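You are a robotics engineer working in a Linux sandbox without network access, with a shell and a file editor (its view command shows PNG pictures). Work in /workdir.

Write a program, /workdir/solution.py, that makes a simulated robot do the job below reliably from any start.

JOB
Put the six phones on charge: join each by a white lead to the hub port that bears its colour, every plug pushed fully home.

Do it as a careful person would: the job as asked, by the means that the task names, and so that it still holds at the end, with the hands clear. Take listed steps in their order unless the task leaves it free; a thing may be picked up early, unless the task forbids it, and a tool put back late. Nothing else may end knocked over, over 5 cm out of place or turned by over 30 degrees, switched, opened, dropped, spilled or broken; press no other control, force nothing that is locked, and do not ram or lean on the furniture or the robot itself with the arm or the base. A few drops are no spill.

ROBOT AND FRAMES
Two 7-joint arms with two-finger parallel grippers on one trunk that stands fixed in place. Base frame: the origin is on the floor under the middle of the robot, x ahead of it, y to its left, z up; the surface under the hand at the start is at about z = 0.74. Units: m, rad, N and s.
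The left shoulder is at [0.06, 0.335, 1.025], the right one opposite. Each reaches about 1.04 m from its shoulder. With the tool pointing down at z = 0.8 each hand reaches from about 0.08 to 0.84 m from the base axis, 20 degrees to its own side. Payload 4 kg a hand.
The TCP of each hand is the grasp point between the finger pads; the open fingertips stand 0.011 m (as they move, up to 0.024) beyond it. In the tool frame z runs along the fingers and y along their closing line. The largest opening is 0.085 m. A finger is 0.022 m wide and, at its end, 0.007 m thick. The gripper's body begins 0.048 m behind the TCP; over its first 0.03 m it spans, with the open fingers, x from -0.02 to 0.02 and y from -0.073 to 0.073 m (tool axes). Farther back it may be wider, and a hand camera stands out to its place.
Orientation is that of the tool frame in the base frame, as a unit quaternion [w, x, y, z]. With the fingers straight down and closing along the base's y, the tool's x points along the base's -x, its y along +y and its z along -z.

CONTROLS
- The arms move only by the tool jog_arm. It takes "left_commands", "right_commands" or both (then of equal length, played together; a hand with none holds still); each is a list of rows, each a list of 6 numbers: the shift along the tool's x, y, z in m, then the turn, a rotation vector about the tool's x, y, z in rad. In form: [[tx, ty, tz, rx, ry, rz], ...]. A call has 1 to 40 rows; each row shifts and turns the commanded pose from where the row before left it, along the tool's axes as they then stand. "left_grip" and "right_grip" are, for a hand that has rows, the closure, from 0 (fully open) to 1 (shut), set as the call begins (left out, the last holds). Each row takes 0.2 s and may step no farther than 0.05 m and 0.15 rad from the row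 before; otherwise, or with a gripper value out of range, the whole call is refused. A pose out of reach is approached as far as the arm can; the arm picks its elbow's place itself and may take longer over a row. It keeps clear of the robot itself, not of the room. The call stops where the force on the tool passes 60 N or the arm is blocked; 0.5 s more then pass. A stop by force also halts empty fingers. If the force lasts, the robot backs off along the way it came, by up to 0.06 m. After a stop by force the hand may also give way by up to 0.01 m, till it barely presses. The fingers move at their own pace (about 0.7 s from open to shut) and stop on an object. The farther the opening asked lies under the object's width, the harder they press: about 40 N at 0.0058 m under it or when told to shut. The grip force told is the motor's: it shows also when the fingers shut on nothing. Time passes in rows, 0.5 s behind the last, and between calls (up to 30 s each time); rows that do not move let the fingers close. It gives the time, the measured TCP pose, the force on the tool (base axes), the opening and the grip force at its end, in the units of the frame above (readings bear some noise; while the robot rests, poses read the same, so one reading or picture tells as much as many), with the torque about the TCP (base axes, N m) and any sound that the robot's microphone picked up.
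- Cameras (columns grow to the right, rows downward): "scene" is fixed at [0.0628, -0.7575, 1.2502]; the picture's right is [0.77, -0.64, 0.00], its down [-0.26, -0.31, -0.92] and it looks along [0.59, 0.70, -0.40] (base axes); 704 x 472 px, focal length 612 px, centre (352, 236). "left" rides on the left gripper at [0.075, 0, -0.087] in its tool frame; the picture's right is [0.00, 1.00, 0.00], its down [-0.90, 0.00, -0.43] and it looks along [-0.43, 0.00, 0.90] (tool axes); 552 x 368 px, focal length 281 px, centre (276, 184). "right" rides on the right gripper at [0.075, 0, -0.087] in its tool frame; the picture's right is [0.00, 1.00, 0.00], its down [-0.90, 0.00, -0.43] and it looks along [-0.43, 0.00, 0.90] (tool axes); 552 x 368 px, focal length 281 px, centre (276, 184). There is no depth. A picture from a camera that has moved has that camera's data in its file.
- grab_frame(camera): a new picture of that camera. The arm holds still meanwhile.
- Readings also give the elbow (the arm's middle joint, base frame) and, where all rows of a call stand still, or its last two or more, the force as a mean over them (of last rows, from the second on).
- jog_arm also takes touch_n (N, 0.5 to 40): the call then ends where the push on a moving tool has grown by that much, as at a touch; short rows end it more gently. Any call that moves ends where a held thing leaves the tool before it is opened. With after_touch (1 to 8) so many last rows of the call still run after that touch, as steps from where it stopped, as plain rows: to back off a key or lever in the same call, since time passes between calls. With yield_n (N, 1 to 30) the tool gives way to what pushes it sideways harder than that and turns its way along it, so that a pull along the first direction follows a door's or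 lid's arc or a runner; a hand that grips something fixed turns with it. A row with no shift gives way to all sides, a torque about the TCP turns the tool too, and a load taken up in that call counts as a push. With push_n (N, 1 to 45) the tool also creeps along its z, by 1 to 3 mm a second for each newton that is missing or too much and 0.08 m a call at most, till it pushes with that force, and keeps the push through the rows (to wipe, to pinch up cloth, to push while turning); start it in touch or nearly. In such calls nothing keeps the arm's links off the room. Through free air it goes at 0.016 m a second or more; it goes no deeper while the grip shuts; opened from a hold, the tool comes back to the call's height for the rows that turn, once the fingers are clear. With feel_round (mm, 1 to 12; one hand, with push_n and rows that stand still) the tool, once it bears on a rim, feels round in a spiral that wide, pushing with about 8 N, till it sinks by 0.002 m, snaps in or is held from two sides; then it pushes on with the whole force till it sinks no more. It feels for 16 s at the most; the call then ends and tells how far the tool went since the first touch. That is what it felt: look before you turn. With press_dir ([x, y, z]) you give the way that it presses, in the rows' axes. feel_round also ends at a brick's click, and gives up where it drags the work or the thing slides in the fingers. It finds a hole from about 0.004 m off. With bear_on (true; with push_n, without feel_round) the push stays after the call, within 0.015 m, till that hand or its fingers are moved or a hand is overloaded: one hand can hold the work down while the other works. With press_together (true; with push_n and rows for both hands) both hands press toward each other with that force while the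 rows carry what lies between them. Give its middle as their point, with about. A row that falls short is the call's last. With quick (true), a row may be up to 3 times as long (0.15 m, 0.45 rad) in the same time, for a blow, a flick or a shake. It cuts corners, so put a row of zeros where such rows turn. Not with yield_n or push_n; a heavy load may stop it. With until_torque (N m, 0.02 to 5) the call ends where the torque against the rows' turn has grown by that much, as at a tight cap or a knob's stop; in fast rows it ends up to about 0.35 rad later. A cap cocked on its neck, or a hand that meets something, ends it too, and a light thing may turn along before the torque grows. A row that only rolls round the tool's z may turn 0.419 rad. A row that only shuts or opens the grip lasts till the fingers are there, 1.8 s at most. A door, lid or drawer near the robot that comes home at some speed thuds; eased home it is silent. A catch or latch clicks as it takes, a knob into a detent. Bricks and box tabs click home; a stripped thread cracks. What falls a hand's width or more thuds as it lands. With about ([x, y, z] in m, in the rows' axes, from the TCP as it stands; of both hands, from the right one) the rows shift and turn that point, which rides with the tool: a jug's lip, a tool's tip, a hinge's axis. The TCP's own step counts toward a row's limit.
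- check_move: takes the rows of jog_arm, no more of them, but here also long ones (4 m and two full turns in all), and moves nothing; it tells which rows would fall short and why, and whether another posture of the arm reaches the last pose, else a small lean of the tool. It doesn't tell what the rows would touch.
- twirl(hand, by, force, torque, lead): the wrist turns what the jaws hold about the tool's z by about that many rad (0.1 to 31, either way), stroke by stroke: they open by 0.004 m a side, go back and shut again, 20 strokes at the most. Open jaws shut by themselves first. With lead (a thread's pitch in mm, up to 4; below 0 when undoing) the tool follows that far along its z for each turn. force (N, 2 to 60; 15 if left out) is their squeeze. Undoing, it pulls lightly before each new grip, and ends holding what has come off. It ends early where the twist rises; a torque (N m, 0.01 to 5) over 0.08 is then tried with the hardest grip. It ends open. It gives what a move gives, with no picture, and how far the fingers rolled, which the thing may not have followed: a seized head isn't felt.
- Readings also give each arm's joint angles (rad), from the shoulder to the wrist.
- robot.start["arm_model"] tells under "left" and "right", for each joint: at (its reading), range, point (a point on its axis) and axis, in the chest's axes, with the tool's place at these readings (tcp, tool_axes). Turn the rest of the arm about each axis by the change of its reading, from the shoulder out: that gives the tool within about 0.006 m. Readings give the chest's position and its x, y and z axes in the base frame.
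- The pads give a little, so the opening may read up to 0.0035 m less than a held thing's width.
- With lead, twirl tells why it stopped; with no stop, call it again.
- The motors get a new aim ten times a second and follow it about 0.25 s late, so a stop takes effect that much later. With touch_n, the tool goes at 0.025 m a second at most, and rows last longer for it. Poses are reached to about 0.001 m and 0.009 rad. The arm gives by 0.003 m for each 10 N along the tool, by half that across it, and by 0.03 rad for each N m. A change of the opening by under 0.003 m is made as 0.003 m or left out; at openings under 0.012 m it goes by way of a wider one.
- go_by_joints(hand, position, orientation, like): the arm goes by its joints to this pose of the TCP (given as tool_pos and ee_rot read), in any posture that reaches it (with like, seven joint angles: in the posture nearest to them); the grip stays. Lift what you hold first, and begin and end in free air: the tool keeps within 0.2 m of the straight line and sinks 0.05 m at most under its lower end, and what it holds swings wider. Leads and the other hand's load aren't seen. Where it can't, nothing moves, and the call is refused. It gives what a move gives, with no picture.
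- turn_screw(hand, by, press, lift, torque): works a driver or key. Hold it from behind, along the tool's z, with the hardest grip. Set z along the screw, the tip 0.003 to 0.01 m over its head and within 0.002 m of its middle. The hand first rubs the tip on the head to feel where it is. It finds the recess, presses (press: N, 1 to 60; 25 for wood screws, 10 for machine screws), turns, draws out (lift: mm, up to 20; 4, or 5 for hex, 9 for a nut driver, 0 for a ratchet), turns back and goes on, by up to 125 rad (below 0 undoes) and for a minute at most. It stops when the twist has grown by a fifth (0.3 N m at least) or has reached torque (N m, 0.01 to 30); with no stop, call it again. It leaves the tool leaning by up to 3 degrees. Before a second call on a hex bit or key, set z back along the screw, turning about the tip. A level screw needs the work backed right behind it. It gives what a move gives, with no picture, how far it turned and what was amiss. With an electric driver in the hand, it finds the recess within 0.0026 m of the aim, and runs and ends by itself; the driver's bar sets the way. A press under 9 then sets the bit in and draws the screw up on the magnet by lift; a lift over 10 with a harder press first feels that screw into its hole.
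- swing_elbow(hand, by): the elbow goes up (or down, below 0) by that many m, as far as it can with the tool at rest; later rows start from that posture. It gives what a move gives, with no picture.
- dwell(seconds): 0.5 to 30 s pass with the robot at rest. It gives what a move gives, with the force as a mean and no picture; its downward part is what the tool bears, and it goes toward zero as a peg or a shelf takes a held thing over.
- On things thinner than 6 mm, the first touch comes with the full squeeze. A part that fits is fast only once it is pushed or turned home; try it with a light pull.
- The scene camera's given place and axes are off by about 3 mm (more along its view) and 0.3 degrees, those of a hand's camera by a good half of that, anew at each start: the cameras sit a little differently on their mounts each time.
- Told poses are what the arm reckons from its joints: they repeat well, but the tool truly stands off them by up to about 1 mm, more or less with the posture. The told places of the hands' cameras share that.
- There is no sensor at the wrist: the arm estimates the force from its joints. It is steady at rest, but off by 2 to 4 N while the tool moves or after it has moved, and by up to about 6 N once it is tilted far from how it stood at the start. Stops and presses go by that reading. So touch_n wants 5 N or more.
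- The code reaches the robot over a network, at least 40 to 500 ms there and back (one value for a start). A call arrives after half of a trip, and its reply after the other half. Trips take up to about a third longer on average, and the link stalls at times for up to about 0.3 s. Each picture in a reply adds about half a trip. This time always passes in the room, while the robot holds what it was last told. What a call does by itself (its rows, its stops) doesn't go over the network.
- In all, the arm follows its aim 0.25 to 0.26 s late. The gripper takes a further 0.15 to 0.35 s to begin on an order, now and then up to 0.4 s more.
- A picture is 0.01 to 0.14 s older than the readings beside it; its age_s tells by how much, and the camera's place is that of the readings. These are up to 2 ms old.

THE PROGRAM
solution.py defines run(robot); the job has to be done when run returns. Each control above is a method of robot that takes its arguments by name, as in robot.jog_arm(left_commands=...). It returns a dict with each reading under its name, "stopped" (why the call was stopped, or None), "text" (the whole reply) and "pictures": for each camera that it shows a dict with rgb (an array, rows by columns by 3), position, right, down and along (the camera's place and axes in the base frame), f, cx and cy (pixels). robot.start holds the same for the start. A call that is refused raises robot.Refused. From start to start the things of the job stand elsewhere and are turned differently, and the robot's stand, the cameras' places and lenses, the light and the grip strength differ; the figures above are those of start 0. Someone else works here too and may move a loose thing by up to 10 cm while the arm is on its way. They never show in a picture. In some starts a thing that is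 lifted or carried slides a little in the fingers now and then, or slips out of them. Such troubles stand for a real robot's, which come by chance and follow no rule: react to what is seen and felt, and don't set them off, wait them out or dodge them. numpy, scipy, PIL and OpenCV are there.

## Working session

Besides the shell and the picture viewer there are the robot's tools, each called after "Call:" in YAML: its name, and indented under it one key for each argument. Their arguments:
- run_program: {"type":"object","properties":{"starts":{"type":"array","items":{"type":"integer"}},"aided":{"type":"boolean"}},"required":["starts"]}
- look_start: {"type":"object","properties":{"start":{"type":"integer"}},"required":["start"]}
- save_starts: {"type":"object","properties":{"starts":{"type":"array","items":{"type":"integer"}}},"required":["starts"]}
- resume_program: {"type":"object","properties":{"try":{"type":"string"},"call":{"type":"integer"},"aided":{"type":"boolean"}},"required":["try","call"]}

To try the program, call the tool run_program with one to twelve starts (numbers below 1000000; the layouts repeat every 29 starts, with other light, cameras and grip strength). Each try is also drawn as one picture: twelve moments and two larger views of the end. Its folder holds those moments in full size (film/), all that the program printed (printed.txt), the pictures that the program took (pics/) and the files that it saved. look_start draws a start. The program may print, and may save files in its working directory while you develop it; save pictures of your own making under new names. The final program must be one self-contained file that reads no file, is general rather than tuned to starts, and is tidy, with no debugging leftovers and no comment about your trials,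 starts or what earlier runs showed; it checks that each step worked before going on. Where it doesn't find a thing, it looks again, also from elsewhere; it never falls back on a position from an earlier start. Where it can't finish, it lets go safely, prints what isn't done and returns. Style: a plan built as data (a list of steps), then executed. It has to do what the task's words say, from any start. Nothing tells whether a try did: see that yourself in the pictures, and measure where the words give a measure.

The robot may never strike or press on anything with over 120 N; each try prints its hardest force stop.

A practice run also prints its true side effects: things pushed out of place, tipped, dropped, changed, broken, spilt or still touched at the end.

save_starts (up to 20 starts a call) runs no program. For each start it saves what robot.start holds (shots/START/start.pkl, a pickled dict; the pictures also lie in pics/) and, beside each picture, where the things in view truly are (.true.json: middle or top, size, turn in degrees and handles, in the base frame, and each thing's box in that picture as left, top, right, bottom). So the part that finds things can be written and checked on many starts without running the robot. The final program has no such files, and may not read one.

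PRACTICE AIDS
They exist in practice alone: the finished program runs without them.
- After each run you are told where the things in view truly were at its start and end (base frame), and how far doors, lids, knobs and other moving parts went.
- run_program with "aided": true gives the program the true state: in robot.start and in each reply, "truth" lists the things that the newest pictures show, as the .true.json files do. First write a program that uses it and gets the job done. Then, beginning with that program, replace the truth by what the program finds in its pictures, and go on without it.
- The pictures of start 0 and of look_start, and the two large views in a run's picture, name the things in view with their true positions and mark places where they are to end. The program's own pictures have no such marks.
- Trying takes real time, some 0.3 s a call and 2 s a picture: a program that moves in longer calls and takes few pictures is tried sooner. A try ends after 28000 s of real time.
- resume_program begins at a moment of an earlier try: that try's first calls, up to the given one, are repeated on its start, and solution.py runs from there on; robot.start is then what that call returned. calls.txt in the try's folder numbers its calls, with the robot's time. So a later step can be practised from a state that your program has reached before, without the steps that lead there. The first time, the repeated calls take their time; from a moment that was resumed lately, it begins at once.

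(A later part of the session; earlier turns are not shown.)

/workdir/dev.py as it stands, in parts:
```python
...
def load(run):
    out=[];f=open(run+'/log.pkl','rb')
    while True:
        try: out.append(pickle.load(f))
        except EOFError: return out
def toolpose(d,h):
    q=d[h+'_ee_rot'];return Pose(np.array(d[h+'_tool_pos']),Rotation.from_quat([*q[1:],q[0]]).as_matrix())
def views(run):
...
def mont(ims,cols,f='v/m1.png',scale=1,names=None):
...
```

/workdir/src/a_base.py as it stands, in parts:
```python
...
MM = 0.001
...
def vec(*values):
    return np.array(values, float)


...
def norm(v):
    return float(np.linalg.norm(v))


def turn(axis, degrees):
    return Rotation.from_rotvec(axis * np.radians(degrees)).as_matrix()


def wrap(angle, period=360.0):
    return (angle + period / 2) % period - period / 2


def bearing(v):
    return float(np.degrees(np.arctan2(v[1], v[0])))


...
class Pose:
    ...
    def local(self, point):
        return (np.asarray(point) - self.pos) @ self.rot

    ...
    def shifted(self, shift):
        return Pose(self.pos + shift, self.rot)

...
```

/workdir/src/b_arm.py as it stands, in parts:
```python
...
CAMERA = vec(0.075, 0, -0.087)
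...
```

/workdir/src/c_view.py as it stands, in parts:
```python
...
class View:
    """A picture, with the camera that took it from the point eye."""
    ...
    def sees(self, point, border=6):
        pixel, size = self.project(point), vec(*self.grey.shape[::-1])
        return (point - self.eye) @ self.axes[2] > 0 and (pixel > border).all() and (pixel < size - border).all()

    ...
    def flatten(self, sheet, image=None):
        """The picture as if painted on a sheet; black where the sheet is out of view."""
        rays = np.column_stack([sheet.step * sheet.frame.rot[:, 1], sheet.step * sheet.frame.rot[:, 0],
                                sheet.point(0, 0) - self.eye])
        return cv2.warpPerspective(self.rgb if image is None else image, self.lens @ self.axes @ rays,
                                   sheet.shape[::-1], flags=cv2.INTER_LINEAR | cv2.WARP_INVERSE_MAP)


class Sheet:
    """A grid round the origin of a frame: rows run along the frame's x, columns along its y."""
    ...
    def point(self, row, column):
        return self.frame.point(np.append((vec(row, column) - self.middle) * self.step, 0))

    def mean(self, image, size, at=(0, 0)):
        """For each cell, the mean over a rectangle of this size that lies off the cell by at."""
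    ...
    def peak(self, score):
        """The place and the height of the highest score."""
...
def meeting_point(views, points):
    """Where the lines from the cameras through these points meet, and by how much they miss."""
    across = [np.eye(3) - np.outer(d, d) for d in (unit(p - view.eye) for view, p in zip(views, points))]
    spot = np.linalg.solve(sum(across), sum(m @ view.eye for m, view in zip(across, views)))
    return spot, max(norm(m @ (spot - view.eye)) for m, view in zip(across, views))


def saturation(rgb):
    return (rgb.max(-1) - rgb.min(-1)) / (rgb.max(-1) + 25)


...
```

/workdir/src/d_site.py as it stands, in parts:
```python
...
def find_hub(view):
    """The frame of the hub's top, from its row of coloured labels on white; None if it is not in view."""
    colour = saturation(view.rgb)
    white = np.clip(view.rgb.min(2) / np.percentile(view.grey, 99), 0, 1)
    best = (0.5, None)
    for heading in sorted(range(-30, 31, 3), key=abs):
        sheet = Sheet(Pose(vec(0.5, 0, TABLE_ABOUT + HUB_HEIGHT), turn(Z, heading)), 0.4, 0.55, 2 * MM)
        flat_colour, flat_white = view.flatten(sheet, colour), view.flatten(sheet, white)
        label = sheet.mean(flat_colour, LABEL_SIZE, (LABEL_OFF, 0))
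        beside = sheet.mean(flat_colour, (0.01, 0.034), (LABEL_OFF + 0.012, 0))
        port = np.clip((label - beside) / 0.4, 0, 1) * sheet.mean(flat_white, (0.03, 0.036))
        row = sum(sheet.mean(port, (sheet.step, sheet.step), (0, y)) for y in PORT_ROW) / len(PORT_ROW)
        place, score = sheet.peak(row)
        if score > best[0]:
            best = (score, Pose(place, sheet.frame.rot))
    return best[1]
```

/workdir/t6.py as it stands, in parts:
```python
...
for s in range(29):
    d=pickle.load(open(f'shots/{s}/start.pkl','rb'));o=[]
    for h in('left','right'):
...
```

Call:
run_program:
  starts: [0,1,2,3,4,5,6,7,8,9,10,12]
  aided: true

```text
start 0: the program ran to its end; ended at 33 s after 18 calls; force stops 0; side effects: none; picture: runs/009_start0/film.png
truly, at the start (base frame, m): white charging lead middle [0.623, 0.325, 0.742]; large lead plug middle [0.748, 0.356, 0.744], turned -85.0 degrees; small lead plug middle [0.751, 0.314, 0.743], turned -85.0 degrees; white charging lead middle [0.611, 0.237, 0.742]; large lead plug middle [0.735, 0.205, 0.744], turned -114.0 degrees; small lead plug middle [0.718, 0.167, 0.743], turned -114.0 degrees; white charging lead middle [0.465, 0.127, 0.742]; large lead plug middle [0.585, 0.161, 0.744], turned -75.0 degrees; small lead plug middle [0.596, 0.12, 0.743], turned -75.0 degrees; white charging lead middle [0.64, -0.23, 0.744]; large lead plug middle [0.744, -0.152, 0.744], turned -89.0 degrees; small lead plug middle [0.744, -0.194, 0.743], turned -89.0 degrees; white charging lead middle [0.658, -0.397, 0.745]; large lead plug middle [0.784, -0.367, 0.744], turned -94.0 degrees; small lead plug middle [0.781, -0.409, 0.743], turned -94.0 degrees; white charging lead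 middle [0.585, -0.422, 0.742]
truly, at the end (base frame, m): white charging lead middle [0.623, 0.325, 0.742]; large lead plug middle [0.748, 0.356, 0.744], turned -85.0 degrees; small lead plug middle [0.751, 0.314, 0.743], turned -85.0 degrees; white charging lead middle [0.611, 0.237, 0.742]; large lead plug middle [0.735, 0.205, 0.744], turned -114.0 degrees; small lead plug middle [0.718, 0.167, 0.743], turned -114.0 degrees; white charging lead middle [0.465, 0.127, 0.742]; large lead plug middle [0.585, 0.161, 0.744], turned -75.0 degrees; small lead plug middle [0.596, 0.12, 0.743], turned -75.0 degrees; white charging lead middle [0.64, -0.23, 0.744]; large lead plug middle [0.744, -0.152, 0.744], turned -89.0 degrees; small lead plug middle [0.744, -0.194, 0.743], turned -89.0 degrees; white charging lead middle [0.658, -0.397, 0.745]; large lead plug middle [0.784, -0.367, 0.744], turned -94.0 degrees; small lead plug middle [0.781, -0.409, 0.743], turned -94.0 degrees; white charging lead middle [0.585, -0.422, 0.742]
True [ 0.0762 -0.0014 -0.0894]
True [ 0.0758  0.0007 -0.086 ]
[ 0.5225 -0.0496  0.781 ] 19.8
33.3

start 1: the program ran to its end; ended at 34 s after 18 calls; force stops 0; side effects: none; picture: runs/009_start1/film.png
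truly, at the start (base frame, m): white charging lead middle [0.549, 0.336, 0.742]; large lead plug middle [0.656, 0.311, 0.744], turned -135.0 degrees; small lead plug middle [0.668, 0.261, 0.743], turned -110.0 degrees; white charging lead middle [0.482, 0.346, 0.743]; large lead plug middle [0.601, 0.308, 0.744], turned -116.0 degrees; small lead plug middle [0.588, 0.269, 0.743], turned -115.0 degrees; white charging lead middle [0.404, 0.138, 0.742]; large lead plug middle [0.522, 0.179, 0.744], turned -73.0 degrees; small lead plug middle [0.534, 0.139, 0.743], turned -73.0 degrees; white charging lead middle [0.509, -0.294, 0.743]; large lead plug middle [0.634, -0.297, 0.744], turned -97.0 degrees; small lead plug middle [0.632, -0.34, 0.743], turned -98.0 degrees; white charging lead middle [0.457, -0.279, 0.744]; large lead plug middle [0.586, -0.271, 0.744], turned -95.0 degrees; small lead plug middle [0.58, -0.307, 0.743], turned -95.0 degrees; white charging lead middle [0.385, -0.456, 0.742]
truly, at the end (base frame, m): white charging lead middle [0.549, 0.336, 0.742]; large lead plug middle [0.656, 0.311, 0.744], turned -135.0 degrees; small lead plug middle [0.668, 0.261, 0.743], turned -110.0 degrees; white charging lead middle [0.482, 0.346, 0.743]; large lead plug middle [0.601, 0.308, 0.744], turned -116.0 degrees; small lead plug middle [0.588, 0.269, 0.743], turned -115.0 degrees; white charging lead middle [0.404, 0.138, 0.742]; large lead plug middle [0.522, 0.179, 0.744], turned -73.0 degrees; small lead plug middle [0.534, 0.139, 0.743], turned -73.0 degrees; white charging lead middle [0.509, -0.294, 0.743]; large lead plug middle [0.634, -0.297, 0.744], turned -97.0 degrees; small lead plug middle [0.632, -0.34, 0.743], turned -98.0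 degrees; white charging lead middle [0.457, -0.279, 0.744]; large lead plug middle [0.586, -0.271, 0.744], turned -95.0 degrees; small lead plug middle [0.58, -0.307, 0.743], turned -95.0 degrees; white charging lead middle [0.385, -0.456, 0.742]
True [ 0.0773 -0.0016 -0.0875]
True [ 0.0743 -0.0003 -0.0842]
[ 0.4229 -0.0494  0.781 ] 19.5
33.9

start 2: the program ran to its end; ended at 20 s after 6 calls; force stops 0; side effects: none; picture: runs/009_start2/film.png
truly, at the start (base frame, m): white charging lead middle [0.503, 0.407, 0.742]; large lead plug middle [0.631, 0.402, 0.744], turned -102.0 degrees; small lead plug middle [0.622, 0.361, 0.743], turned -102.0 degrees; white charging lead middle [0.552, 0.293, 0.742]; large lead plug middle [0.679, 0.312, 0.744], turned -91.0 degrees; small lead plug middle [0.678, 0.27, 0.743], turned -91.0 degrees; white charging lead middle [0.545, 0.178, 0.742]; large lead plug middle [0.668, 0.199, 0.744], turned -83.0 degrees; small lead plug middle [0.673, 0.157, 0.743], turned -83.0 degrees; white charging lead middle [0.557, -0.319, 0.744]; large lead plug middle [0.666, -0.254, 0.744], turned -69.0 degrees; small lead plug middle [0.676, -0.275, 0.744], turned -63.0 degrees; white charging lead middle [0.578, -0.299, 0.743]; large lead plug middle [0.697, -0.345, 0.744], turned -115.0 degrees; small lead plug middle [0.679, -0.379, 0.744], turned -116.0 degrees; white charging lead middle [0.476, -0.331, 0.744]
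truly, at the end (base frame, m): white charging lead middle [0.503, 0.407, 0.742]; large lead plug middle [0.631, 0.402, 0.744], turned -102.0 degrees; small lead plug middle [0.622, 0.361, 0.743], turned -102.0 degrees; white charging lead middle [0.552, 0.293, 0.742]; large lead plug middle [0.679, 0.312, 0.744], turned -91.0 degrees; small lead plug middle [0.678, 0.27, 0.743], turned -91.0 degrees; white charging lead middle [0.545, 0.178, 0.742]; large lead plug middle [0.668, 0.199, 0.744], turned -83.0 degrees; small lead plug middle [0.673, 0.157, 0.743], turned -83.0 degrees; white charging lead middle [0.557, -0.319, 0.744]; large lead plug middle [0.666, -0.254, 0.744], turned -69.0 degrees; small lead plug middle [0.676, -0.275, 0.744], turned -63.0 degrees; white charging lead middle [0.578, -0.299, 0.743]; large lead plug middle [0.697, -0.345, 0.744], turned -115.0 degrees; small lead plug middle [0.679, -0.379, 0.744], turned -116.0 degrees; white charging lead middle [0.476, -0.331, 0.744]
True [ 0.0731  0.0001 -0.0849]
True [ 0.074   0.0009 -0.0845]
Traceback (most recent call last):
  File "solution.py", line 604, in run
    try: _run(_Rec(robot))
         ~~~~^^^^^^^^^^^^^
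  File "solution.py", line 578, in run
    F=find_hub(v);print(F.pos,rig.reading['t'])
                        ^^^^^
AttributeError: 'NoneType' object has no attribute 'pos'

start 3: the program ran to its end; ended at 21 s after 6 calls; force stops 0; side effects: none; picture: runs/009_start3/film.png
truly, at the start (base frame, m): white charging lead middle [0.386, 0.468, 0.742]; large lead plug middle [0.514, 0.468, 0.744], turned -100.0 degrees; small lead plug middle [0.507, 0.426, 0.743], turned -100.0 degrees; white charging lead middle [0.517, 0.363, 0.743]; large lead plug middle [0.641, 0.4, 0.744], turned -83.0 degrees; small lead plug middle [0.644, 0.361, 0.743], turned -85.0 degrees; white charging lead middle [0.498, 0.34, 0.744]; large lead plug middle [0.62, 0.298, 0.744], turned -120.0 degrees; small lead plug middle [0.6, 0.261, 0.743], turned -118.0 degrees; white charging lead middle [0.589, -0.058, 0.796]; large lead plug middle [0.675, -0.033, 0.744], turned -89.0 degrees; small lead plug middle [0.675, -0.075, 0.744], turned -89.0 degrees; white charging lead middle [0.521, -0.154, 0.742]; large lead plug middle [0.649, -0.157, 0.744], turned -101.0 degrees; small lead plug middle [0.641, -0.198, 0.743], turned -101.0 degrees; white charging lead middle [0.444, -0.242, 0.742]
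truly, at the end (base frame, m): white charging lead middle [0.386, 0.468, 0.742]; large lead plug middle [0.514, 0.468, 0.744], turned -100.0 degrees; small lead plug middle [0.507, 0.426, 0.743], turned -100.0 degrees; white charging lead middle [0.517, 0.363, 0.743]; large lead plug middle [0.641, 0.4, 0.744], turned -83.0 degrees; small lead plug middle [0.644, 0.361, 0.743], turned -85.0 degrees; white charging lead middle [0.498, 0.34, 0.744]; large lead plug middle [0.62, 0.298, 0.744], turned -120.0 degrees; small lead plug middle [0.6, 0.261, 0.743], turned -118.0 degrees; white charging lead middle [0.589, -0.058, 0.796]; large lead plug middle [0.675, -0.033, 0.744], turned -89.0 degrees; small lead plug middle [0.675, -0.075, 0.744], turned -89.0 degrees; white charging lead middle [0.521, -0.154, 0.742]; large lead plug middle [0.649, -0.157, 0.744], turned -101.0 degrees; small lead plug middle [0.641, -0.198, 0.743], turned -101.0 degrees; white charging lead middle [0.444, -0.242, 0.742]
True [ 0.074  -0.0005 -0.0858]
True [ 0.0749  0.0015 -0.0845]
Traceback (most recent call last):
  File "solution.py", line 604, in run
    try: _run(_Rec(robot))
         ~~~~^^^^^^^^^^^^^
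  File "solution.py", line 578, in run
    F=find_hub(v);print(F.pos,rig.reading['t'])
                        ^^^^^
AttributeError: 'NoneType' object has no attribute 'pos'

start 4: the program ran to its end; ended at 20 s after 6 calls; force stops 0; side effects: none; picture: runs/009_start4/film.png
truly, at the start (base frame, m): white charging lead middle [0.451, 0.394, 0.74]; large lead plug middle [0.574, 0.359, 0.744], turned -115.0 degrees; small lead plug middle [0.556, 0.321, 0.743], turned -115.0 degrees; white charging lead middle [0.311, 0.254, 0.742]; large lead plug middle [0.438, 0.271, 0.744], turned -92.0 degrees; small lead plug middle [0.436, 0.229, 0.743], turned -92.0 degrees; white charging lead middle [0.445, 0.152, 0.742]; large lead plug middle [0.573, 0.143, 0.744], turned -103.0 degrees; small lead plug middle [0.563, 0.102, 0.743], turned -103.0 degrees; white charging lead middle [0.508, -0.219, 0.744]; large lead plug middle [0.596, -0.126, 0.744], turned -89.0 degrees; small lead plug middle [0.597, -0.168, 0.743], turned -89.0 degrees; white charging lead middle [0.399, -0.405, 0.743]; large lead plug middle [0.49, -0.315, 0.744], turned -57.0 degrees; small lead plug middle [0.515, -0.349, 0.743], turned -54.0 degrees; white charging lead middle [0.39, -0.362, 0.743]
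truly, at the end (base frame, m): white charging lead middle [0.451, 0.394, 0.74]; large lead plug middle [0.574, 0.359, 0.744], turned -115.0 degrees; small lead plug middle [0.556, 0.321, 0.743], turned -115.0 degrees; white charging lead middle [0.311, 0.254, 0.742]; large lead plug middle [0.438, 0.271, 0.744], turned -92.0 degrees; small lead plug middle [0.436, 0.229, 0.743], turned -92.0 degrees; white charging lead middle [0.445, 0.152, 0.742]; large lead plug middle [0.573, 0.143, 0.744], turned -103.0 degrees; small lead plug middle [0.563, 0.102, 0.743], turned -103.0 degrees; white charging lead middle [0.508, -0.219, 0.744]; large lead plug middle [0.596, -0.126, 0.744], turned -89.0 degrees; small lead plug middle [0.597, -0.168, 0.743], turned -89.0 degrees; white charging lead middle [0.399, -0.405, 0.743]; large lead plug middle [0.49, -0.315, 0.744], turned -57.0 degrees; small lead plug middle [0.515, -0.349, 0.743], turned -54.0 degrees; white charging lead middle [0.39, -0.362, 0.743]
True [ 0.0751  0.0004 -0.0846]
True [ 0.0746  0.0007 -0.089 ]
Traceback (most recent call last):
  File "solution.py", line 604, in run
    try: _run(_Rec(robot))
         ~~~~^^^^^^^^^^^^^
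  File "solution.py", line 578, in run
    F=find_hub(v);print(F.pos,rig.reading['t'])
                        ^^^^^
AttributeError: 'NoneType' object has no attribute 'pos'

start 5: the program ran to its end; ended at 37 s after 18 calls; force stops 0; side effects: none; picture: runs/009_start5/film.png
truly, at the start (base frame, m): white charging lead middle [0.505, 0.361, 0.742]; large lead plug middle [0.621, 0.407, 0.744], turned -70.0 degrees; small lead plug middle [0.635, 0.367, 0.743], turned -70.0 degrees; white charging lead middle [0.3, 0.276, 0.742]; large lead plug middle [0.422, 0.316, 0.744], turned -81.0 degrees; small lead plug middle [0.428, 0.274, 0.743], turned -81.0 degrees; white charging lead middle [0.537, 0.157, 0.742]; large lead plug middle [0.59, 0.1, 0.744], turned -78.0 degrees; small lead plug middle [0.599, 0.059, 0.743], turned -78.0 degrees; white charging lead middle [0.459, -0.195, 0.742]; large lead plug middle [0.59, -0.184, 0.744], turned -117.0 degrees; small lead plug middle [0.57, -0.221, 0.743], turned -117.0 degrees; white charging lead middle [0.311, -0.192, 0.743]; large lead plug middle [0.441, -0.171, 0.744], turned -101.0 degrees; small lead plug middle [0.432, -0.212, 0.743], turned -101.0 degrees; white charging lead middle [0.513, -0.281, 0.742]
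truly, at the end (base frame, m): white charging lead middle [0.505, 0.361, 0.742]; large lead plug middle [0.621, 0.407, 0.744], turned -70.0 degrees; small lead plug middle [0.635, 0.367, 0.743], turned -70.0 degrees; white charging lead middle [0.3, 0.276, 0.742]; large lead plug middle [0.422, 0.316, 0.744], turned -81.0 degrees; small lead plug middle [0.428, 0.274, 0.743], turned -81.0 degrees; white charging lead middle [0.537, 0.157, 0.742]; large lead plug middle [0.59, 0.1, 0.744], turned -78.0 degrees; small lead plug middle [0.599, 0.059, 0.743], turned -78.0 degrees; white charging lead middle [0.459, -0.195, 0.742]; large lead plug middle [0.59, -0.184, 0.744], turned -117.0 degrees; small lead plug middle [0.57, -0.221, 0.743], turned -117.0 degrees; white charging lead middle [0.311, -0.192, 0.743]; large lead plug middle [0.441, -0.171, 0.744], turned -101.0 degrees; small lead plug middle [0.432, -0.212, 0.743], turned -101.0 degrees; white charging lead middle [0.513, -0.281, 0.742]
True [ 0.0761 -0.0011 -0.0874]
True [ 0.0755  0.0007 -0.0904]
[0.3727 0.0005 0.781 ] 21.7
36.2

start 6: the program ran to its end; ended at 36 s after 18 calls; force stops 0; side effects: none; picture: runs/009_start6/film.png
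truly, at the start (base frame, m): white charging lead middle [0.478, 0.161, 0.744]; large lead plug middle [0.573, 0.24, 0.744], turned -55.0 degrees; small lead plug middle [0.597, 0.206, 0.743], turned -55.0 degrees; white charging lead middle [0.354, 0.331, 0.742]; large lead plug middle [0.471, 0.278, 0.744], turned -124.0 degrees; small lead plug middle [0.447, 0.243, 0.743], turned -124.0 degrees; white charging lead middle [0.385, 0.189, 0.742]; large lead plug middle [0.513, 0.203, 0.744], turned -93.0 degrees; small lead plug middle [0.51, 0.161, 0.743], turned -93.0 degrees; white charging lead middle [0.454, -0.27, 0.744]; large lead plug middle [0.577, -0.303, 0.744], turned -117.0 degrees; small lead plug middle [0.558, -0.34, 0.743], turned -117.0 degrees; white charging lead middle [0.34, -0.297, 0.742]; large lead plug middle [0.468, -0.31, 0.744], turned -105.0 degrees; small lead plug middle [0.457, -0.35, 0.743], turned -105.0 degrees; white charging lead middle [0.331, -0.457, 0.742]
truly, at the end (base frame, m): white charging lead middle [0.478, 0.161, 0.744]; large lead plug middle [0.573, 0.24, 0.744], turned -55.0 degrees; small lead plug middle [0.597, 0.206, 0.743], turned -55.0 degrees; white charging lead middle [0.354, 0.331, 0.742]; large lead plug middle [0.471, 0.278, 0.744], turned -124.0 degrees; small lead plug middle [0.447, 0.243, 0.743], turned -124.0 degrees; white charging lead middle [0.385, 0.189, 0.742]; large lead plug middle [0.513, 0.203, 0.744], turned -93.0 degrees; small lead plug middle [0.51, 0.161, 0.743], turned -93.0 degrees; white charging lead middle [0.454, -0.27, 0.744]; large lead plug middle [0.577, -0.303, 0.744], turned -117.0 degrees; small lead plug middle [0.558, -0.34, 0.743], turned -117.0 degrees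; white charging lead middle [0.34, -0.297, 0.742]; large lead plug middle [0.468, -0.31, 0.744], turned -105.0 degrees; small lead plug middle [0.457, -0.35, 0.743], turned -105.0 degrees; white charging lead middle [0.331, -0.457, 0.742]
True [ 0.0727 -0.0009 -0.0873]
True [ 0.0761 -0.0007 -0.0878]
[ 0.3723 -0.0504  0.781 ] 19.9
35.7

start 7: the program ran to its end; ended at 22 s after 6 calls; force stops 0; side effects: none; picture: runs/009_start7/film.png
truly, at the start (base frame, m): white charging lead middle [0.658, 0.172, 0.742]; large lead plug middle [0.717, 0.129, 0.744], turned -61.0 degrees; small lead plug middle [0.737, 0.092, 0.743], turned -61.0 degrees; white charging lead middle [0.502, 0.142, 0.742]; large lead plug middle [0.627, 0.172, 0.744], turned -86.0 degrees; small lead plug middle [0.629, 0.13, 0.743], turned -86.0 degrees; white charging lead middle [0.53, 0.034, 0.742]; large lead plug middle [0.642, 0.088, 0.744], turned -64.0 degrees; small lead plug middle [0.66, 0.05, 0.743], turned -64.0 degrees; white charging lead middle [0.588, -0.385, 0.742]; large lead plug middle [0.715, -0.366, 0.744], turned -91.0 degrees; small lead plug middle [0.714, -0.408, 0.743], turned -91.0 degrees; white charging lead middle [0.614, -0.523, 0.743]; large lead plug middle [0.734, -0.484, 0.744], turned -83.0 degrees; small lead plug middle [0.739, -0.526, 0.743], turned -83.0 degrees; white charging lead middle [0.536, -0.486, 0.742]
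truly, at the end (base frame, m): white charging lead middle [0.658, 0.172, 0.742]; large lead plug middle [0.717, 0.129, 0.744], turned -61.0 degrees; small lead plug middle [0.737, 0.092, 0.743], turned -61.0 degrees; white charging lead middle [0.502, 0.142, 0.742]; large lead plug middle [0.627, 0.172, 0.744], turned -86.0 degrees; small lead plug middle [0.629, 0.13, 0.743], turned -86.0 degrees; white charging lead middle [0.53, 0.034, 0.742]; large lead plug middle [0.642, 0.088, 0.744], turned -64.0 degrees; small lead plug middle [0.66, 0.05, 0.743], turned -64.0 degrees; white charging lead middle [0.588, -0.385, 0.742]; large lead plug middle [0.715, -0.366, 0.744], turned -91.0 degrees; small lead plug middle [0.714, -0.408, 0.743], turned -91.0 degrees; white charging lead middle [0.614, -0.523, 0.743]; large lead plug middle [0.734, -0.484, 0.744], turned -83.0 degrees; small lead plug middle [0.739, -0.526, 0.743], turned -83.0 degrees; white charging lead middle [0.536, -0.486, 0.742]
True [ 0.0745  0.0007 -0.09  ]
True [ 0.0749  0.0005 -0.0876]
Traceback (most recent call last):
  File "solution.py", line 604, in run
    try: _run(_Rec(robot))
         ~~~~^^^^^^^^^^^^^
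  File "solution.py", line 578, in run
    F=find_hub(v);print(F.pos,rig.reading['t'])
                        ^^^^^
AttributeError: 'NoneType' object has no attribute 'pos'

start 8: the program ran to its end; ended at 20 s after 6 calls; force stops 0; side effects: none; picture: runs/009_start8/film.png
truly, at the start (base frame, m): white charging lead middle [0.582, 0.366, 0.742]; large lead plug middle [0.706, 0.397, 0.744], turned -85.0 degrees; small lead plug middle [0.709, 0.355, 0.743], turned -85.0 degrees; white charging lead middle [0.488, 0.283, 0.742]; large lead plug middle [0.607, 0.332, 0.744], turned -77.0 degrees; small lead plug middle [0.616, 0.291, 0.743], turned -77.0 degrees; white charging lead middle [0.503, 0.175, 0.742]; large lead plug middle [0.614, 0.212, 0.744], turned -60.0 degrees; small lead plug middle [0.635, 0.176, 0.743], turned -60.0 degrees; white charging lead middle [0.563, -0.213, 0.743]; large lead plug middle [0.693, -0.21, 0.744], turned -105.0 degrees; small lead plug middle [0.682, -0.251, 0.743], turned -105.0 degrees; white charging lead middle [0.582, -0.273, 0.742]; large lead plug middle [0.704, -0.312, 0.744], turned -117.0 degrees; small lead plug middle [0.684, -0.35, 0.743], turned -117.0 degrees; white charging lead middle [0.397, -0.345, 0.742]
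truly, at the end (base frame, m): white charging lead middle [0.582, 0.366, 0.742]; large lead plug middle [0.706, 0.397, 0.744], turned -85.0 degrees; small lead plug middle [0.709, 0.355, 0.743], turned -85.0 degrees; white charging lead middle [0.488, 0.283, 0.742]; large lead plug middle [0.607, 0.332, 0.744], turned -77.0 degrees; small lead plug middle [0.616, 0.291, 0.743], turned -77.0 degrees; white charging lead middle [0.503, 0.175, 0.742]; large lead plug middle [0.614, 0.212, 0.744], turned -60.0 degrees; small lead plug middle [0.635, 0.176, 0.743], turned -60.0 degrees; white charging lead middle [0.563, -0.213, 0.743]; large lead plug middle [0.693, -0.21, 0.744], turned -105.0 degrees; small lead plug middle [0.682, -0.251, 0.743], turned -105.0 degrees; white charging lead middle [0.582, -0.273, 0.742]; large lead plug middle [0.704, -0.312, 0.744], turned -117.0 degrees; small lead plug middle [0.684, -0.35, 0.743], turned -117.0 degrees; white charging lead middle [0.397, -0.345, 0.742]
True [ 0.0763 -0.0012 -0.0859]
True [ 0.0756 -0.0006 -0.089 ]
Traceback (most recent call last):
  File "solution.py", line 604, in run
    try: _run(_Rec(robot))
         ~~~~^^^^^^^^^^^^^
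  File "solution.py", line 578, in run
    F=find_hub(v);print(F.pos,rig.reading['t'])
                        ^^^^^
AttributeError: 'NoneType' object has no attribute 'pos'

start 9: the program ran to its end; ended at 21 s after 6 calls; force stops 0; side effects: none; picture: runs/009_start9/film.png
truly, at the start (base frame, m): white charging lead middle [0.373, 0.392, 0.74]; large lead plug middle [0.495, 0.353, 0.744], turned -117.0 degrees; small lead plug middle [0.476, 0.316, 0.743], turned -117.0 degrees; white charging lead middle [0.483, 0.205, 0.742]; large lead plug middle [0.601, 0.263, 0.744], turned -77.0 degrees; small lead plug middle [0.607, 0.221, 0.743], turned -72.0 degrees; white charging lead middle [0.438, 0.189, 0.744]; large lead plug middle [0.573, 0.177, 0.745], turned -105.0 degrees; small lead plug middle [0.544, 0.128, 0.743], turned -100.0 degrees; white charging lead middle [0.364, -0.251, 0.742]; large lead plug middle [0.492, -0.248, 0.744], turned -98.0 degrees; small lead plug middle [0.486, -0.29, 0.743], turned -98.0 degrees; white charging lead middle [0.508, -0.345, 0.744]; large lead plug middle [0.637, -0.333, 0.744], turned -100.0 degrees; small lead plug middle [0.63, -0.374, 0.743], turned -100.0 degrees; white charging lead middle [0.431, -0.359, 0.742]
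truly, at the end (base frame, m): white charging lead middle [0.373, 0.392, 0.74]; large lead plug middle [0.495, 0.353, 0.744], turned -117.0 degrees; small lead plug middle [0.476, 0.316, 0.743], turned -117.0 degrees; white charging lead middle [0.483, 0.205, 0.742]; large lead plug middle [0.601, 0.263, 0.744], turned -77.0 degrees; small lead plug middle [0.607, 0.221, 0.743], turned -72.0 degrees; white charging lead middle [0.438, 0.189, 0.744]; large lead plug middle [0.573, 0.177, 0.745], turned -105.0 degrees; small lead plug middle [0.544, 0.128, 0.743], turned -100.0 degrees; white charging lead middle [0.364, -0.251, 0.742]; large lead plug middle [0.492, -0.248, 0.744], turned -98.0 degrees; small lead plug middle [0.486, -0.29, 0.743], turned -98.0 degrees; white charging lead middle [0.508, -0.345, 0.744]; large lead plug middle [0.637, -0.333, 0.744], turned -100.0 degrees; small lead plug middle [0.63, -0.374, 0.743], turned -100.0 degrees; white charging lead middle [0.431, -0.359, 0.742]
True [ 0.0758  0.0021 -0.0878]
True [ 0.0737  0.0008 -0.0871]
Traceback (most recent call last):
  File "solution.py", line 604, in run
    try: _run(_Rec(robot))
         ~~~~^^^^^^^^^^^^^
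  File "solution.py", line 578, in run
    F=find_hub(v);print(F.pos,rig.reading['t'])
                        ^^^^^
AttributeError: 'NoneType' object has no attribute 'pos'

start 10: the program ran to its end; ended at 20 s after 6 calls; force stops 0; side effects: none; picture: runs/009_start10/film.png
truly, at the start (base frame, m): white charging lead middle [0.357, 0.307, 0.742]; large lead plug middle [0.482, 0.335, 0.744], turned -87.0 degrees; small lead plug middle [0.484, 0.293, 0.743], turned -87.0 degrees; white charging lead middle [0.531, 0.271, 0.742]; large lead plug middle [0.662, 0.273, 0.744], turned -125.0 degrees; small lead plug middle [0.637, 0.239, 0.743], turned -125.0 degrees; white charging lead middle [0.431, 0.144, 0.742]; large lead plug middle [0.545, 0.196, 0.744], turned -68.0 degrees; small lead plug middle [0.56, 0.157, 0.743], turned -68.0 degrees; white charging lead middle [0.491, -0.253, 0.742]; large lead plug middle [0.621, -0.246, 0.744], turned -103.0 degrees; small lead plug middle [0.611, -0.287, 0.743], turned -103.0 degrees; white charging lead middle [0.396, -0.358, 0.742]; large lead plug middle [0.516, -0.314, 0.744], turned -79.0 degrees; small lead plug middle [0.524, -0.355, 0.743], turned -79.0 degrees; white charging lead middle [0.508, -0.474, 0.741]
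truly, at the end (base frame, m): white charging lead middle [0.357, 0.307, 0.742]; large lead plug middle [0.482, 0.335, 0.744], turned -87.0 degrees; small lead plug middle [0.484, 0.293, 0.743], turned -87.0 degrees; white charging lead middle [0.531, 0.271, 0.742]; large lead plug middle [0.662, 0.273, 0.744], turned -125.0 degrees; small lead plug middle [0.637, 0.239, 0.743], turned -125.0 degrees; white charging lead middle [0.431, 0.144, 0.742]; large lead plug middle [0.545, 0.196, 0.744], turned -68.0 degrees; small lead plug middle [0.56, 0.157, 0.743], turned -68.0 degrees; white charging lead middle [0.491, -0.253, 0.742]; large lead plug middle [0.621, -0.246, 0.744], turned -103.0 degrees; small lead plug middle [0.611, -0.287, 0.743], turned -103.0 degrees; white charging lead middle [0.396, -0.358, 0.742]; large lead plug middle [0.516, -0.314, 0.744], turned -79.0 degrees; small lead plug middle [0.524, -0.355, 0.743], turned -79.0 degrees; white charging lead middle [0.508, -0.474, 0.741]
True [ 0.0745  0.0002 -0.0879]
True [ 0.0735  0.0009 -0.0858]
Traceback (most recent call last):
  File "solution.py", line 604, in run
    try: _run(_Rec(robot))
         ~~~~^^^^^^^^^^^^^
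  File "solution.py", line 578, in run
    F=find_hub(v);print(F.pos,rig.reading['t'])
                        ^^^^^
AttributeError: 'NoneType' object has no attribute 'pos'

start 12: the program ran to its end; ended at 35 s after 18 calls; force stops 0; side effects: none; picture: runs/009_start12/film.png
truly, at the start (base frame, m): white charging lead middle [0.282, 0.167, 0.742]; large lead plug middle [0.387, 0.241, 0.744], turned -64.0 degrees; small lead plug middle [0.405, 0.203, 0.743], turned -64.0 degrees; white charging lead middle [0.542, 0.017, 0.771]; large lead plug middle [0.62, 0.102, 0.744], turned -51.0 degrees; small lead plug middle [0.646, 0.07, 0.743], turned -51.0 degrees; white charging lead middle [0.503, 0.019, 0.742]; large lead plug middle [0.605, -0.034, 0.744], turned -106.0 degrees; small lead plug middle [0.594, -0.074, 0.743], turned -106.0 degrees; white charging lead middle [0.49, -0.337, 0.745]; large lead plug middle [0.616, -0.363, 0.744], turned -117.0 degrees; small lead plug middle [0.597, -0.4, 0.743], turned -117.0 degrees; white charging lead middle [0.334, -0.391, 0.742]; large lead plug middle [0.45, -0.446, 0.744], turned -125.0 degrees; small lead plug middle [0.426, -0.481, 0.743], turned -125.0 degrees; white charging lead middle [0.49, -0.508, 0.742]
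truly, at the end (base frame, m): white charging lead middle [0.282, 0.167, 0.742]; large lead plug middle [0.387, 0.241, 0.744], turned -64.0 degrees; small lead plug middle [0.405, 0.203, 0.743], turned -64.0 degrees; white charging lead middle [0.542, 0.017, 0.771]; large lead plug middle [0.62, 0.102, 0.744], turned -51.0 degrees; small lead plug middle [0.646, 0.07, 0.743], turned -51.0 degrees; white charging lead middle [0.503, 0.019, 0.742]; large lead plug middle [0.605, -0.034, 0.744], turned -106.0 degrees; small lead plug middle [0.594, -0.074, 0.743], turned -106.0 degrees; white charging lead middle [0.49, -0.337, 0.745]; large lead plug middle [0.616, -0.363, 0.744], turned -117.0 degrees; small lead plug middle [0.597, -0.4, 0.743], turned -117.0 degrees; white charging lead middle [0.334, -0.391, 0.742]; large lead plug middle [0.45, -0.446, 0.744], turned -125.0 degrees; small lead plug middle [0.426, -0.481, 0.743], turned -125.0 degrees; white charging lead middle [0.49, -0.508, 0.742]
True [ 0.076   0.0002 -0.0893]
True [ 0.0752  0.0009 -0.0886]
[ 0.3739 -0.1508  0.781 ] 19.8
34.9
```

```bash
cd /workdir && cat > t7.py <<'EOF'
from dev import *
ims=[]
for s in(2,3,4,7,8,9):
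    v=views(f'runs/009_start{s}')[2][2];ims.append(v.rgb)
mont(ims,3,scale=.95)
EOF
python3 t7.py
```

```text
(no output)
```

View /workdir/v/m1.png

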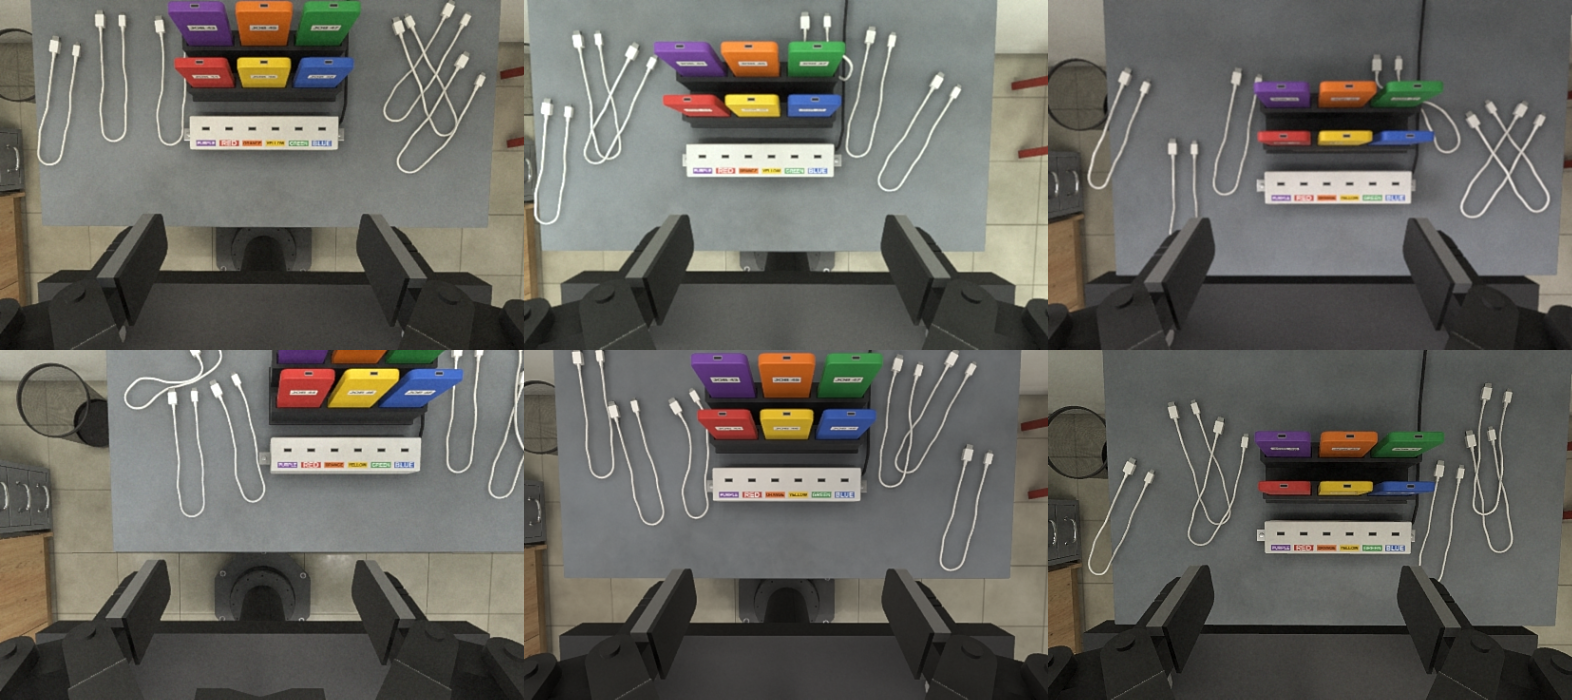

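```bash
cd /workdir && sed -i 's|(label - beside) / 0.4|(label - beside) / 0.22|; s|best = (0.5, None)|best = (0.45, None)|' src/d_site.py && cat > t7.py <<'EOF'
from dev import *
import re
src=open('src/d_site.py').read().replace('return best[1]','return best').replace('(0.45, None)','(0.0, None)');exec(src)
for s in(0,1,2,3,4,5,6,7,8,9,10,12):
    v=views(f'runs/009_start{s}')[2][2];b=find_hub(v);print(s,b[0],b[1].pos,bearing(b[1].rot[:,0]))
for s in (12,13,14,15,19,25):
    d=pickle.load(open(f'shots/{s}/start.pkl','rb'))
    for h in('left','right'):
        b=find_hub(View(d['pictures'][h],toolpose(d,h).point(CAMERA)));print(s,h,round(b[0],2),b[1].pos)
V=views('runs/009_start5');mont([v[2].rgb for v in V[3:]],3,scale=.95)
EOF
python3 t7.py
```

```text
0 0.8269690871238708 [ 0.5227 -0.0485  0.781 ] 0.0
1 0.7963192462921143 [ 0.4229 -0.0495  0.781 ] 0.0
2 0.5562204122543335 [ 0.4729 -0.0176  0.781 ] 0.0
3 0.6494443416595459 [0.4221 0.0483 0.781 ] 0.0
4 0.6553187370300293 [ 0.3732 -0.0506  0.781 ] 0.0
5 0.7982255816459656 [0.3727 0.0005 0.781 ] 0.0
6 0.7398638725280762 [ 0.3723 -0.0506  0.781 ] 0.0
7 0.658553421497345 [ 0.5213 -0.1512  0.781 ] 0.0
8 0.6560183763504028 [ 0.4717 -0.0013  0.781 ] 0.0
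9 0.6351765394210815 [ 0.3716 -0.0515  0.781 ] 0.0
10 0.5261734127998352 [ 0.4229 -0.0675  0.781 ] 0.0
12 0.7739720344543457 [ 0.3739 -0.1508  0.781 ] 0.0
12 left 0.64 [ 0.3721 -0.091   0.781 ]
12 right 0.32 [ 0.5745 -0.1582  0.781 ]
13 left 0.59 [0.5221 0.014  0.781 ]
13 right 0.6 [0.522  0.0156 0.781 ]
14 left 0.3 [ 0.6524 -0.0594  0.781 ]
14 right 0.57 [ 0.4218 -0.0793  0.781 ]
15 left 0.57 [0.474  0.0014 0.781 ]
15 right 0.6 [0.4709 0.0002 0.781 ]
19 left 0.29 [ 0.601  -0.1034  0.781 ]
19 right 0.5 [0.6042 0.0226 0.781 ]
25 left 0.53 [ 0.371  -0.1292  0.781 ]
25 right 0.58 [ 0.3706 -0.126   0.781 ]
```

View /workdir/v/m1.png

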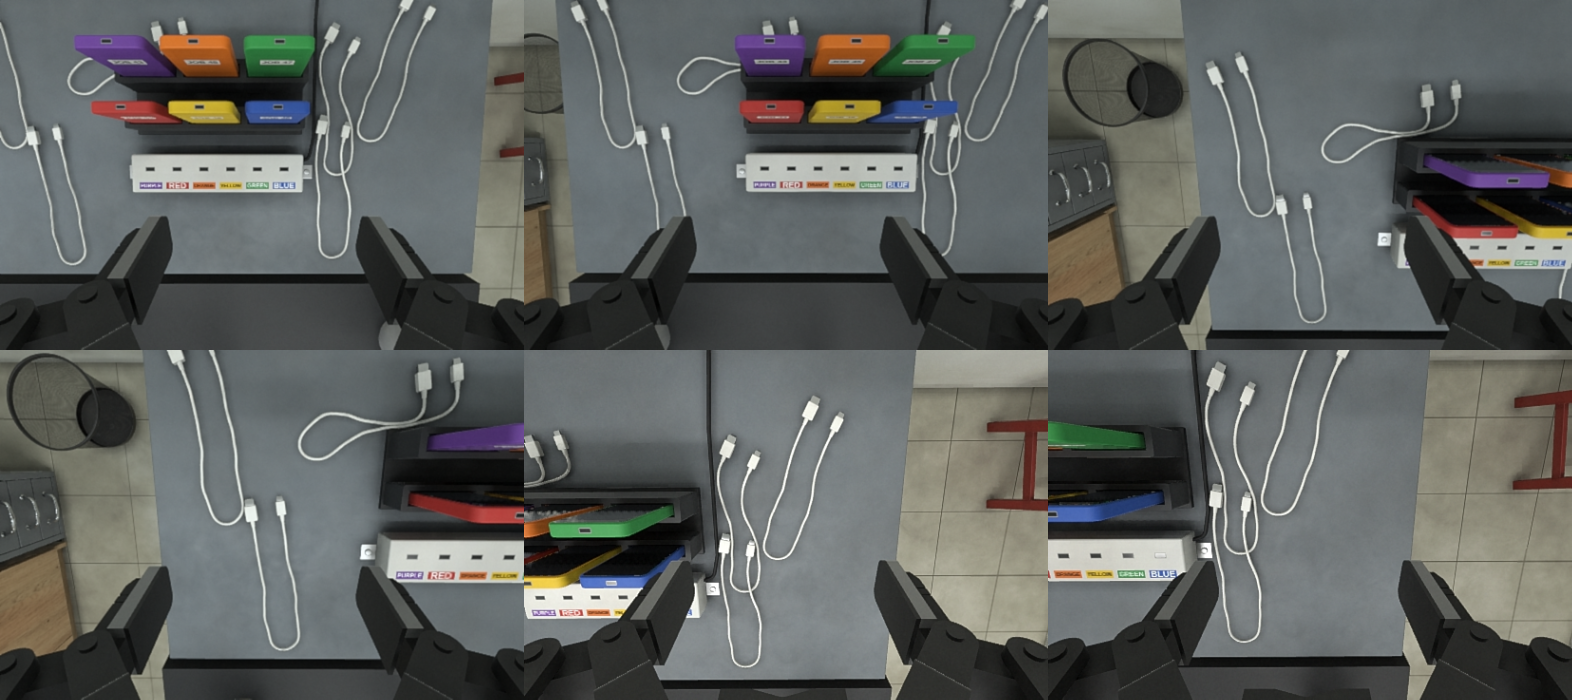

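```bash
cd /workdir && cat > src/d_site.py <<'EOF'
# ---------------------------------------------------------------- the hub and the phones

TABLE_ABOUT = 0.74
HUB_HEIGHT = 0.041
PORT_ROW = (np.arange(6) - 2.5) * 0.042
LABEL_SIZE, LABEL_OFF = (0.010, 0.034), -0.026
HUES = {"red": 0, "orange": 25, "yellow": 50, "green": 130, "blue": 222, "purple": 272}


@dataclass(frozen=True)
class Kind:
    """A kind of plug. Sizes are thickness, width and length: x, y and z of the plug's own frame,
    whose origin is the middle of the body's front face and whose z points to the tip."""
    name: str
    body: tuple
    tip: tuple
    hole: tuple


LARGE = Kind("large", (0.008, 0.016, 0.021), (0.0045, 0.012, 0.009), (0.0062, 0.014))
SMALL = Kind("small", (0.0065, 0.012, 0.019), (0.0026, 0.0084, 0.007), (0.0046, 0.0106))


def find_hub(view):
    """The frame of the hub's top, from its row of coloured labels on white; None if it is not in view."""
    colour = saturation(view.rgb)
    white = np.clip(view.rgb.min(2) / (0.8 * np.percentile(view.grey, 99)), 0, 1)
    best = (0.33, None)
    for heading in sorted(range(-30, 31, 3), key=abs):
        sheet = Sheet(Pose(vec(0.5, 0, TABLE_ABOUT + HUB_HEIGHT), turn(Z, heading)), 0.4, 0.55, 2 * MM)
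        flat_colour, flat_white = view.flatten(sheet, colour), view.flatten(sheet, white)
        label = sheet.mean(flat_colour, LABEL_SIZE, (LABEL_OFF, 0))
        beside = sheet.mean(flat_colour, LABEL_SIZE, (LABEL_OFF / 2, 0))
        top = np.minimum(*(sheet.mean(flat_white, (0.008, 0.04), (x, 0)) for x in (-0.011, 0.011)))
        port = np.sqrt(np.maximum(label - beside, 0)) * top
        row = sum(sheet.mean(port, (sheet.step, sheet.step), (0, y)) for y in PORT_ROW) / len(PORT_ROW)
        place, score = sheet.peak(row)
        if score > best[0]:
            best = (score, Pose(place, sheet.frame.rot))
    return best[1]


def spot_hole(view, near, kind, reach):
    """The middle of a socket for this kind of plug, in the plane of the frame near; None if it doesn't show."""
    if not view.sees(near.pos, 12):
        return None
    depth, width = kind.hole
    sheet = Sheet(near, reach + 0.007, reach + 0.016, 0.25 * MM)
    flat = view.flatten(sheet)
    left, right = (sheet.mean(flat, (depth, 0.004), (0, side * (width / 2 + 0.0035))) for side in (1, -1))
    rows, columns = sheet.middle
    lane = flat[rows - 12:rows + 13] if reach < 0.004 else flat
    ground = np.median(lane.reshape(-1, 3), 0) if kind is LARGE else (left + right) / 2
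    inner = sheet.mean(flat, kind.hole)
    outer = sheet.mean(flat, (depth + 0.003, width + 0.003))
    share = depth * width / ((depth + 0.003) * (width + 0.003))
    ring = (outer - share * inner) / (1 - share)
    score = (np.linalg.norm(inner - ring, axis=2) - np.linalg.norm(left - right, axis=2) / 2
             - np.linalg.norm(ring - ground, axis=2) / 4)
    steps = int(reach / sheet.step)
    within = np.zeros(sheet.shape, bool)
    within[rows - steps:rows + steps + 1, columns - steps:columns + steps + 1] = True
    place, contrast = sheet.peak(np.where(within, score, score.min()))
    inside = np.abs(near.local(place)).max() < reach - 2 * sheet.step
    return place if inside and contrast > 0.12 * np.percentile(flat.max(2), 70) else None


def locate_hole(views, near, kind, reach):
    """The middle of a socket from two views or more; None if they don't agree on one."""
    seen = [(view, spot_hole(view, near, kind, reach)) for view in views]
    seen = [(view, place) for view, place in seen if place is not None]
    if len(seen) < 2:
        return None
    place, miss = meeting_point(*zip(*seen))
    return place if miss < 1.2 * MM else None


def measure_hub(views, rough):
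    """The frame of the hub's top, from its ports; None if too few of them show."""
    found = [(y, locate_hole(views, rough.shifted(y * rough.rot[:, 1]), LARGE, 0.012)) for y in PORT_ROW]
    found = [(y, place) for y, place in found if place is not None]
    if len(found) < 4:
        return None
    slope, middle = np.polyfit([y for y, _ in found], np.array([place for _, place in found]), 1)
    if max(norm(middle + y * slope - place) for y, place in found) > 3 * MM:
        return None
    return Pose(middle, turn(Z, bearing(slope) - 90))


def find_sockets(views, hub):
    """The middles of the sockets in the phones' tops: colourless spots in a coloured edge."""
    colours = [saturation(view.rgb) for view in views]
    sheets, scores = [], []
    for height in np.arange(0.08, 0.18, 0.004):
        sheet = Sheet(hub.shifted(hub.rot @ vec(0.12, 0, height)), 0.13, 0.24, MM)
        answers = []
        for view, colour in zip(views, colours):
            flat = view.flatten(sheet, colour)
            around = [sheet.mean(flat, (0.005, 0.01), (0, y)) for y in (-0.013, 0.013)]
            around += [sheet.mean(flat, (0.0015, 0.012), (x, 0)) + 0.1 for x in (-0.0042, 0.0042)]
            answers.append(np.min(around, 0) - sheet.mean(flat, (0.004, 0.01)))
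        sheets.append(sheet)
        scores.append(np.sort(answers, 0)[-2])
    scores, sockets = np.array(scores), []
    while scores.max() > 0.1 and len(sockets) < len(PORT_ROW):
        level, row, column = np.unravel_index(scores.argmax(), scores.shape)
        scores[:, max(row - 25, 0):row + 25, max(column - 35, 0):column + 35] = 0
        place = locate_hole(views, Pose(sheets[level].point(row, column), hub.rot), SMALL, 0.004)
        if place is not None:
            sockets.append(place)
    return sockets


def hue_at(views, frame, half_x, half_y, white):
    """The hue, in degrees, of the most colourful part of a patch."""
    sheet = Sheet(frame, half_x, half_y, 0.5 * MM)
    pixels = np.vstack([view.flatten(sheet).reshape(-1, 3) for view in views]) / white
    chroma = pixels.max(1) - pixels.min(1)
    colour = np.median(pixels[chroma >= np.percentile(chroma, 60)], 0)
    return float(cv2.cvtColor(np.float32([[colour]]), cv2.COLOR_RGB2HSV)[0, 0, 0])


def name_colours(hues):
    """One colour name for each hue, no name twice; None if the hues don't fit the names."""
    misfit = np.abs(wrap(np.array(hues)[:, None] - np.array(list(HUES.values()))))
    rows, columns = linear_sum_assignment(misfit ** 2)
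    return [list(HUES)[k] for k in columns] if misfit[rows, columns].max() < 30 else None


def read_colours(views, hub, sockets):
    """The hub's ports and the phones' sockets, each by its colour's name; None if a colour is unclear."""
    strip = Sheet(hub.shifted(0.012 * hub.rot[:, 0]), 0.004, 0.12, MM)
    white = np.median(np.vstack([view.flatten(strip).reshape(-1, 3) for view in views]), 0)
    ports = [hub.point([0, y, 0]) for y in PORT_ROW]
    labels = name_colours([hue_at(views, Pose(port + LABEL_OFF * hub.rot[:, 0], hub.rot), 0.004, 0.015, white)
                           for port in ports])
    cases = name_colours([hue_at(views, Pose(socket, hub.rot), 0.003, 0.02, white) for socket in sockets])
    return (dict(zip(labels, ports)), dict(zip(cases, sockets))) if labels and cases else None


EOF
cat > t7.py <<'EOF'
from dev import *
for d in sorted(glob.glob(sys.argv[1])):
    V=[v[2] for v in views(d)];t=time.time();F=find_hub(V[2]);print(d,None if F is None else F.pos,end=' ')
    if len(V)<5: print();continue
    H=measure_hub(V[3:5],F)
    if H is None: print('NO HUB');continue
    S=find_sockets(V[3:5],H);C=read_colours(V[3:5],H,S)
    print(H.pos,round(bearing(H.rot[:,0]),2),len(S),round(time.time()-t,1),C and ''.join(k[0] for k in C[0]))
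    if C: print('   ',' '.join(f"{k[0]}{(H.local(C[1][k])*1e3).round(1).tolist()}" for k in HUES if k in C[1]))
EOF
python3 t7.py 'runs/009*'
```

```text
runs/009_start0 [ 0.5225 -0.0496  0.781 ] [ 0.5223 -0.0489  0.7818] 0.05 6 0.6 bgyorp
    r[78.2, 88.0, 113.3] o[140.0, -0.5, 136.1] y[78.1, -0.4, 114.0] g[139.6, -88.1, 136.6] b[77.8, -89.4, 112.3] p[140.6, 87.1, 136.4]
runs/009_start1 [ 0.4228 -0.0494  0.781 ] [ 0.4228 -0.0493  0.7814] 0.14 6 0.6 bgyorp
    r[78.0, 87.8, 115.2] o[140.3, -0.0, 136.5] y[78.0, -0.0, 114.7] g[139.5, -87.7, 137.1] b[78.0, -88.0, 114.6] p[140.6, 88.7, 135.1]
runs/009_start10 [ 0.4231 -0.0506  0.781 ] 
runs/009_start12 [ 0.3738 -0.1507  0.781 ] [ 0.3734 -0.1498  0.7823] 0.01 6 0.6 bgyorp
    r[77.6, 88.3, 114.1] o[139.7, 0.2, 136.6] y[77.6, 0.2, 114.4] g[140.1, -88.0, 135.9] b[77.7, -88.2, 113.4] p[139.6, 87.7, 137.2]
runs/009_start2 [ 0.4729 -0.0011  0.781 ] 
runs/009_start3 [0.4222 0.0483 0.781 ] 
runs/009_start4 [ 0.3733 -0.0505  0.781 ] 
runs/009_start5 [0.3726 0.0006 0.781 ] [0.3724 0.0007 0.7803] -0.04 6 0.6 bgyorp
    r[78.1, 88.1, 114.9] o[140.5, -0.2, 136.8] y[78.2, -0.1, 114.7] g[140.1, -88.4, 136.8] b[78.1, -88.3, 114.7] p[140.5, 88.0, 137.0]
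runs/009_start6 [ 0.3723 -0.0504  0.781 ] [ 0.372  -0.0498  0.7826] 0.2 6 0.5 bgyorp
    r[77.9, 87.8, 114.8] o[140.1, 0.1, 136.0] y[78.0, 0.1, 114.2] g[139.2, -87.5, 137.3] b[78.3, -88.4, 113.8] p[140.3, 88.5, 135.4]
runs/009_start7 [ 0.5215 -0.1509  0.781 ] 
runs/009_start8 [ 0.4717 -0.0012  0.781 ] 
runs/009_start9 [ 0.3717 -0.0514  0.781 ] 
```

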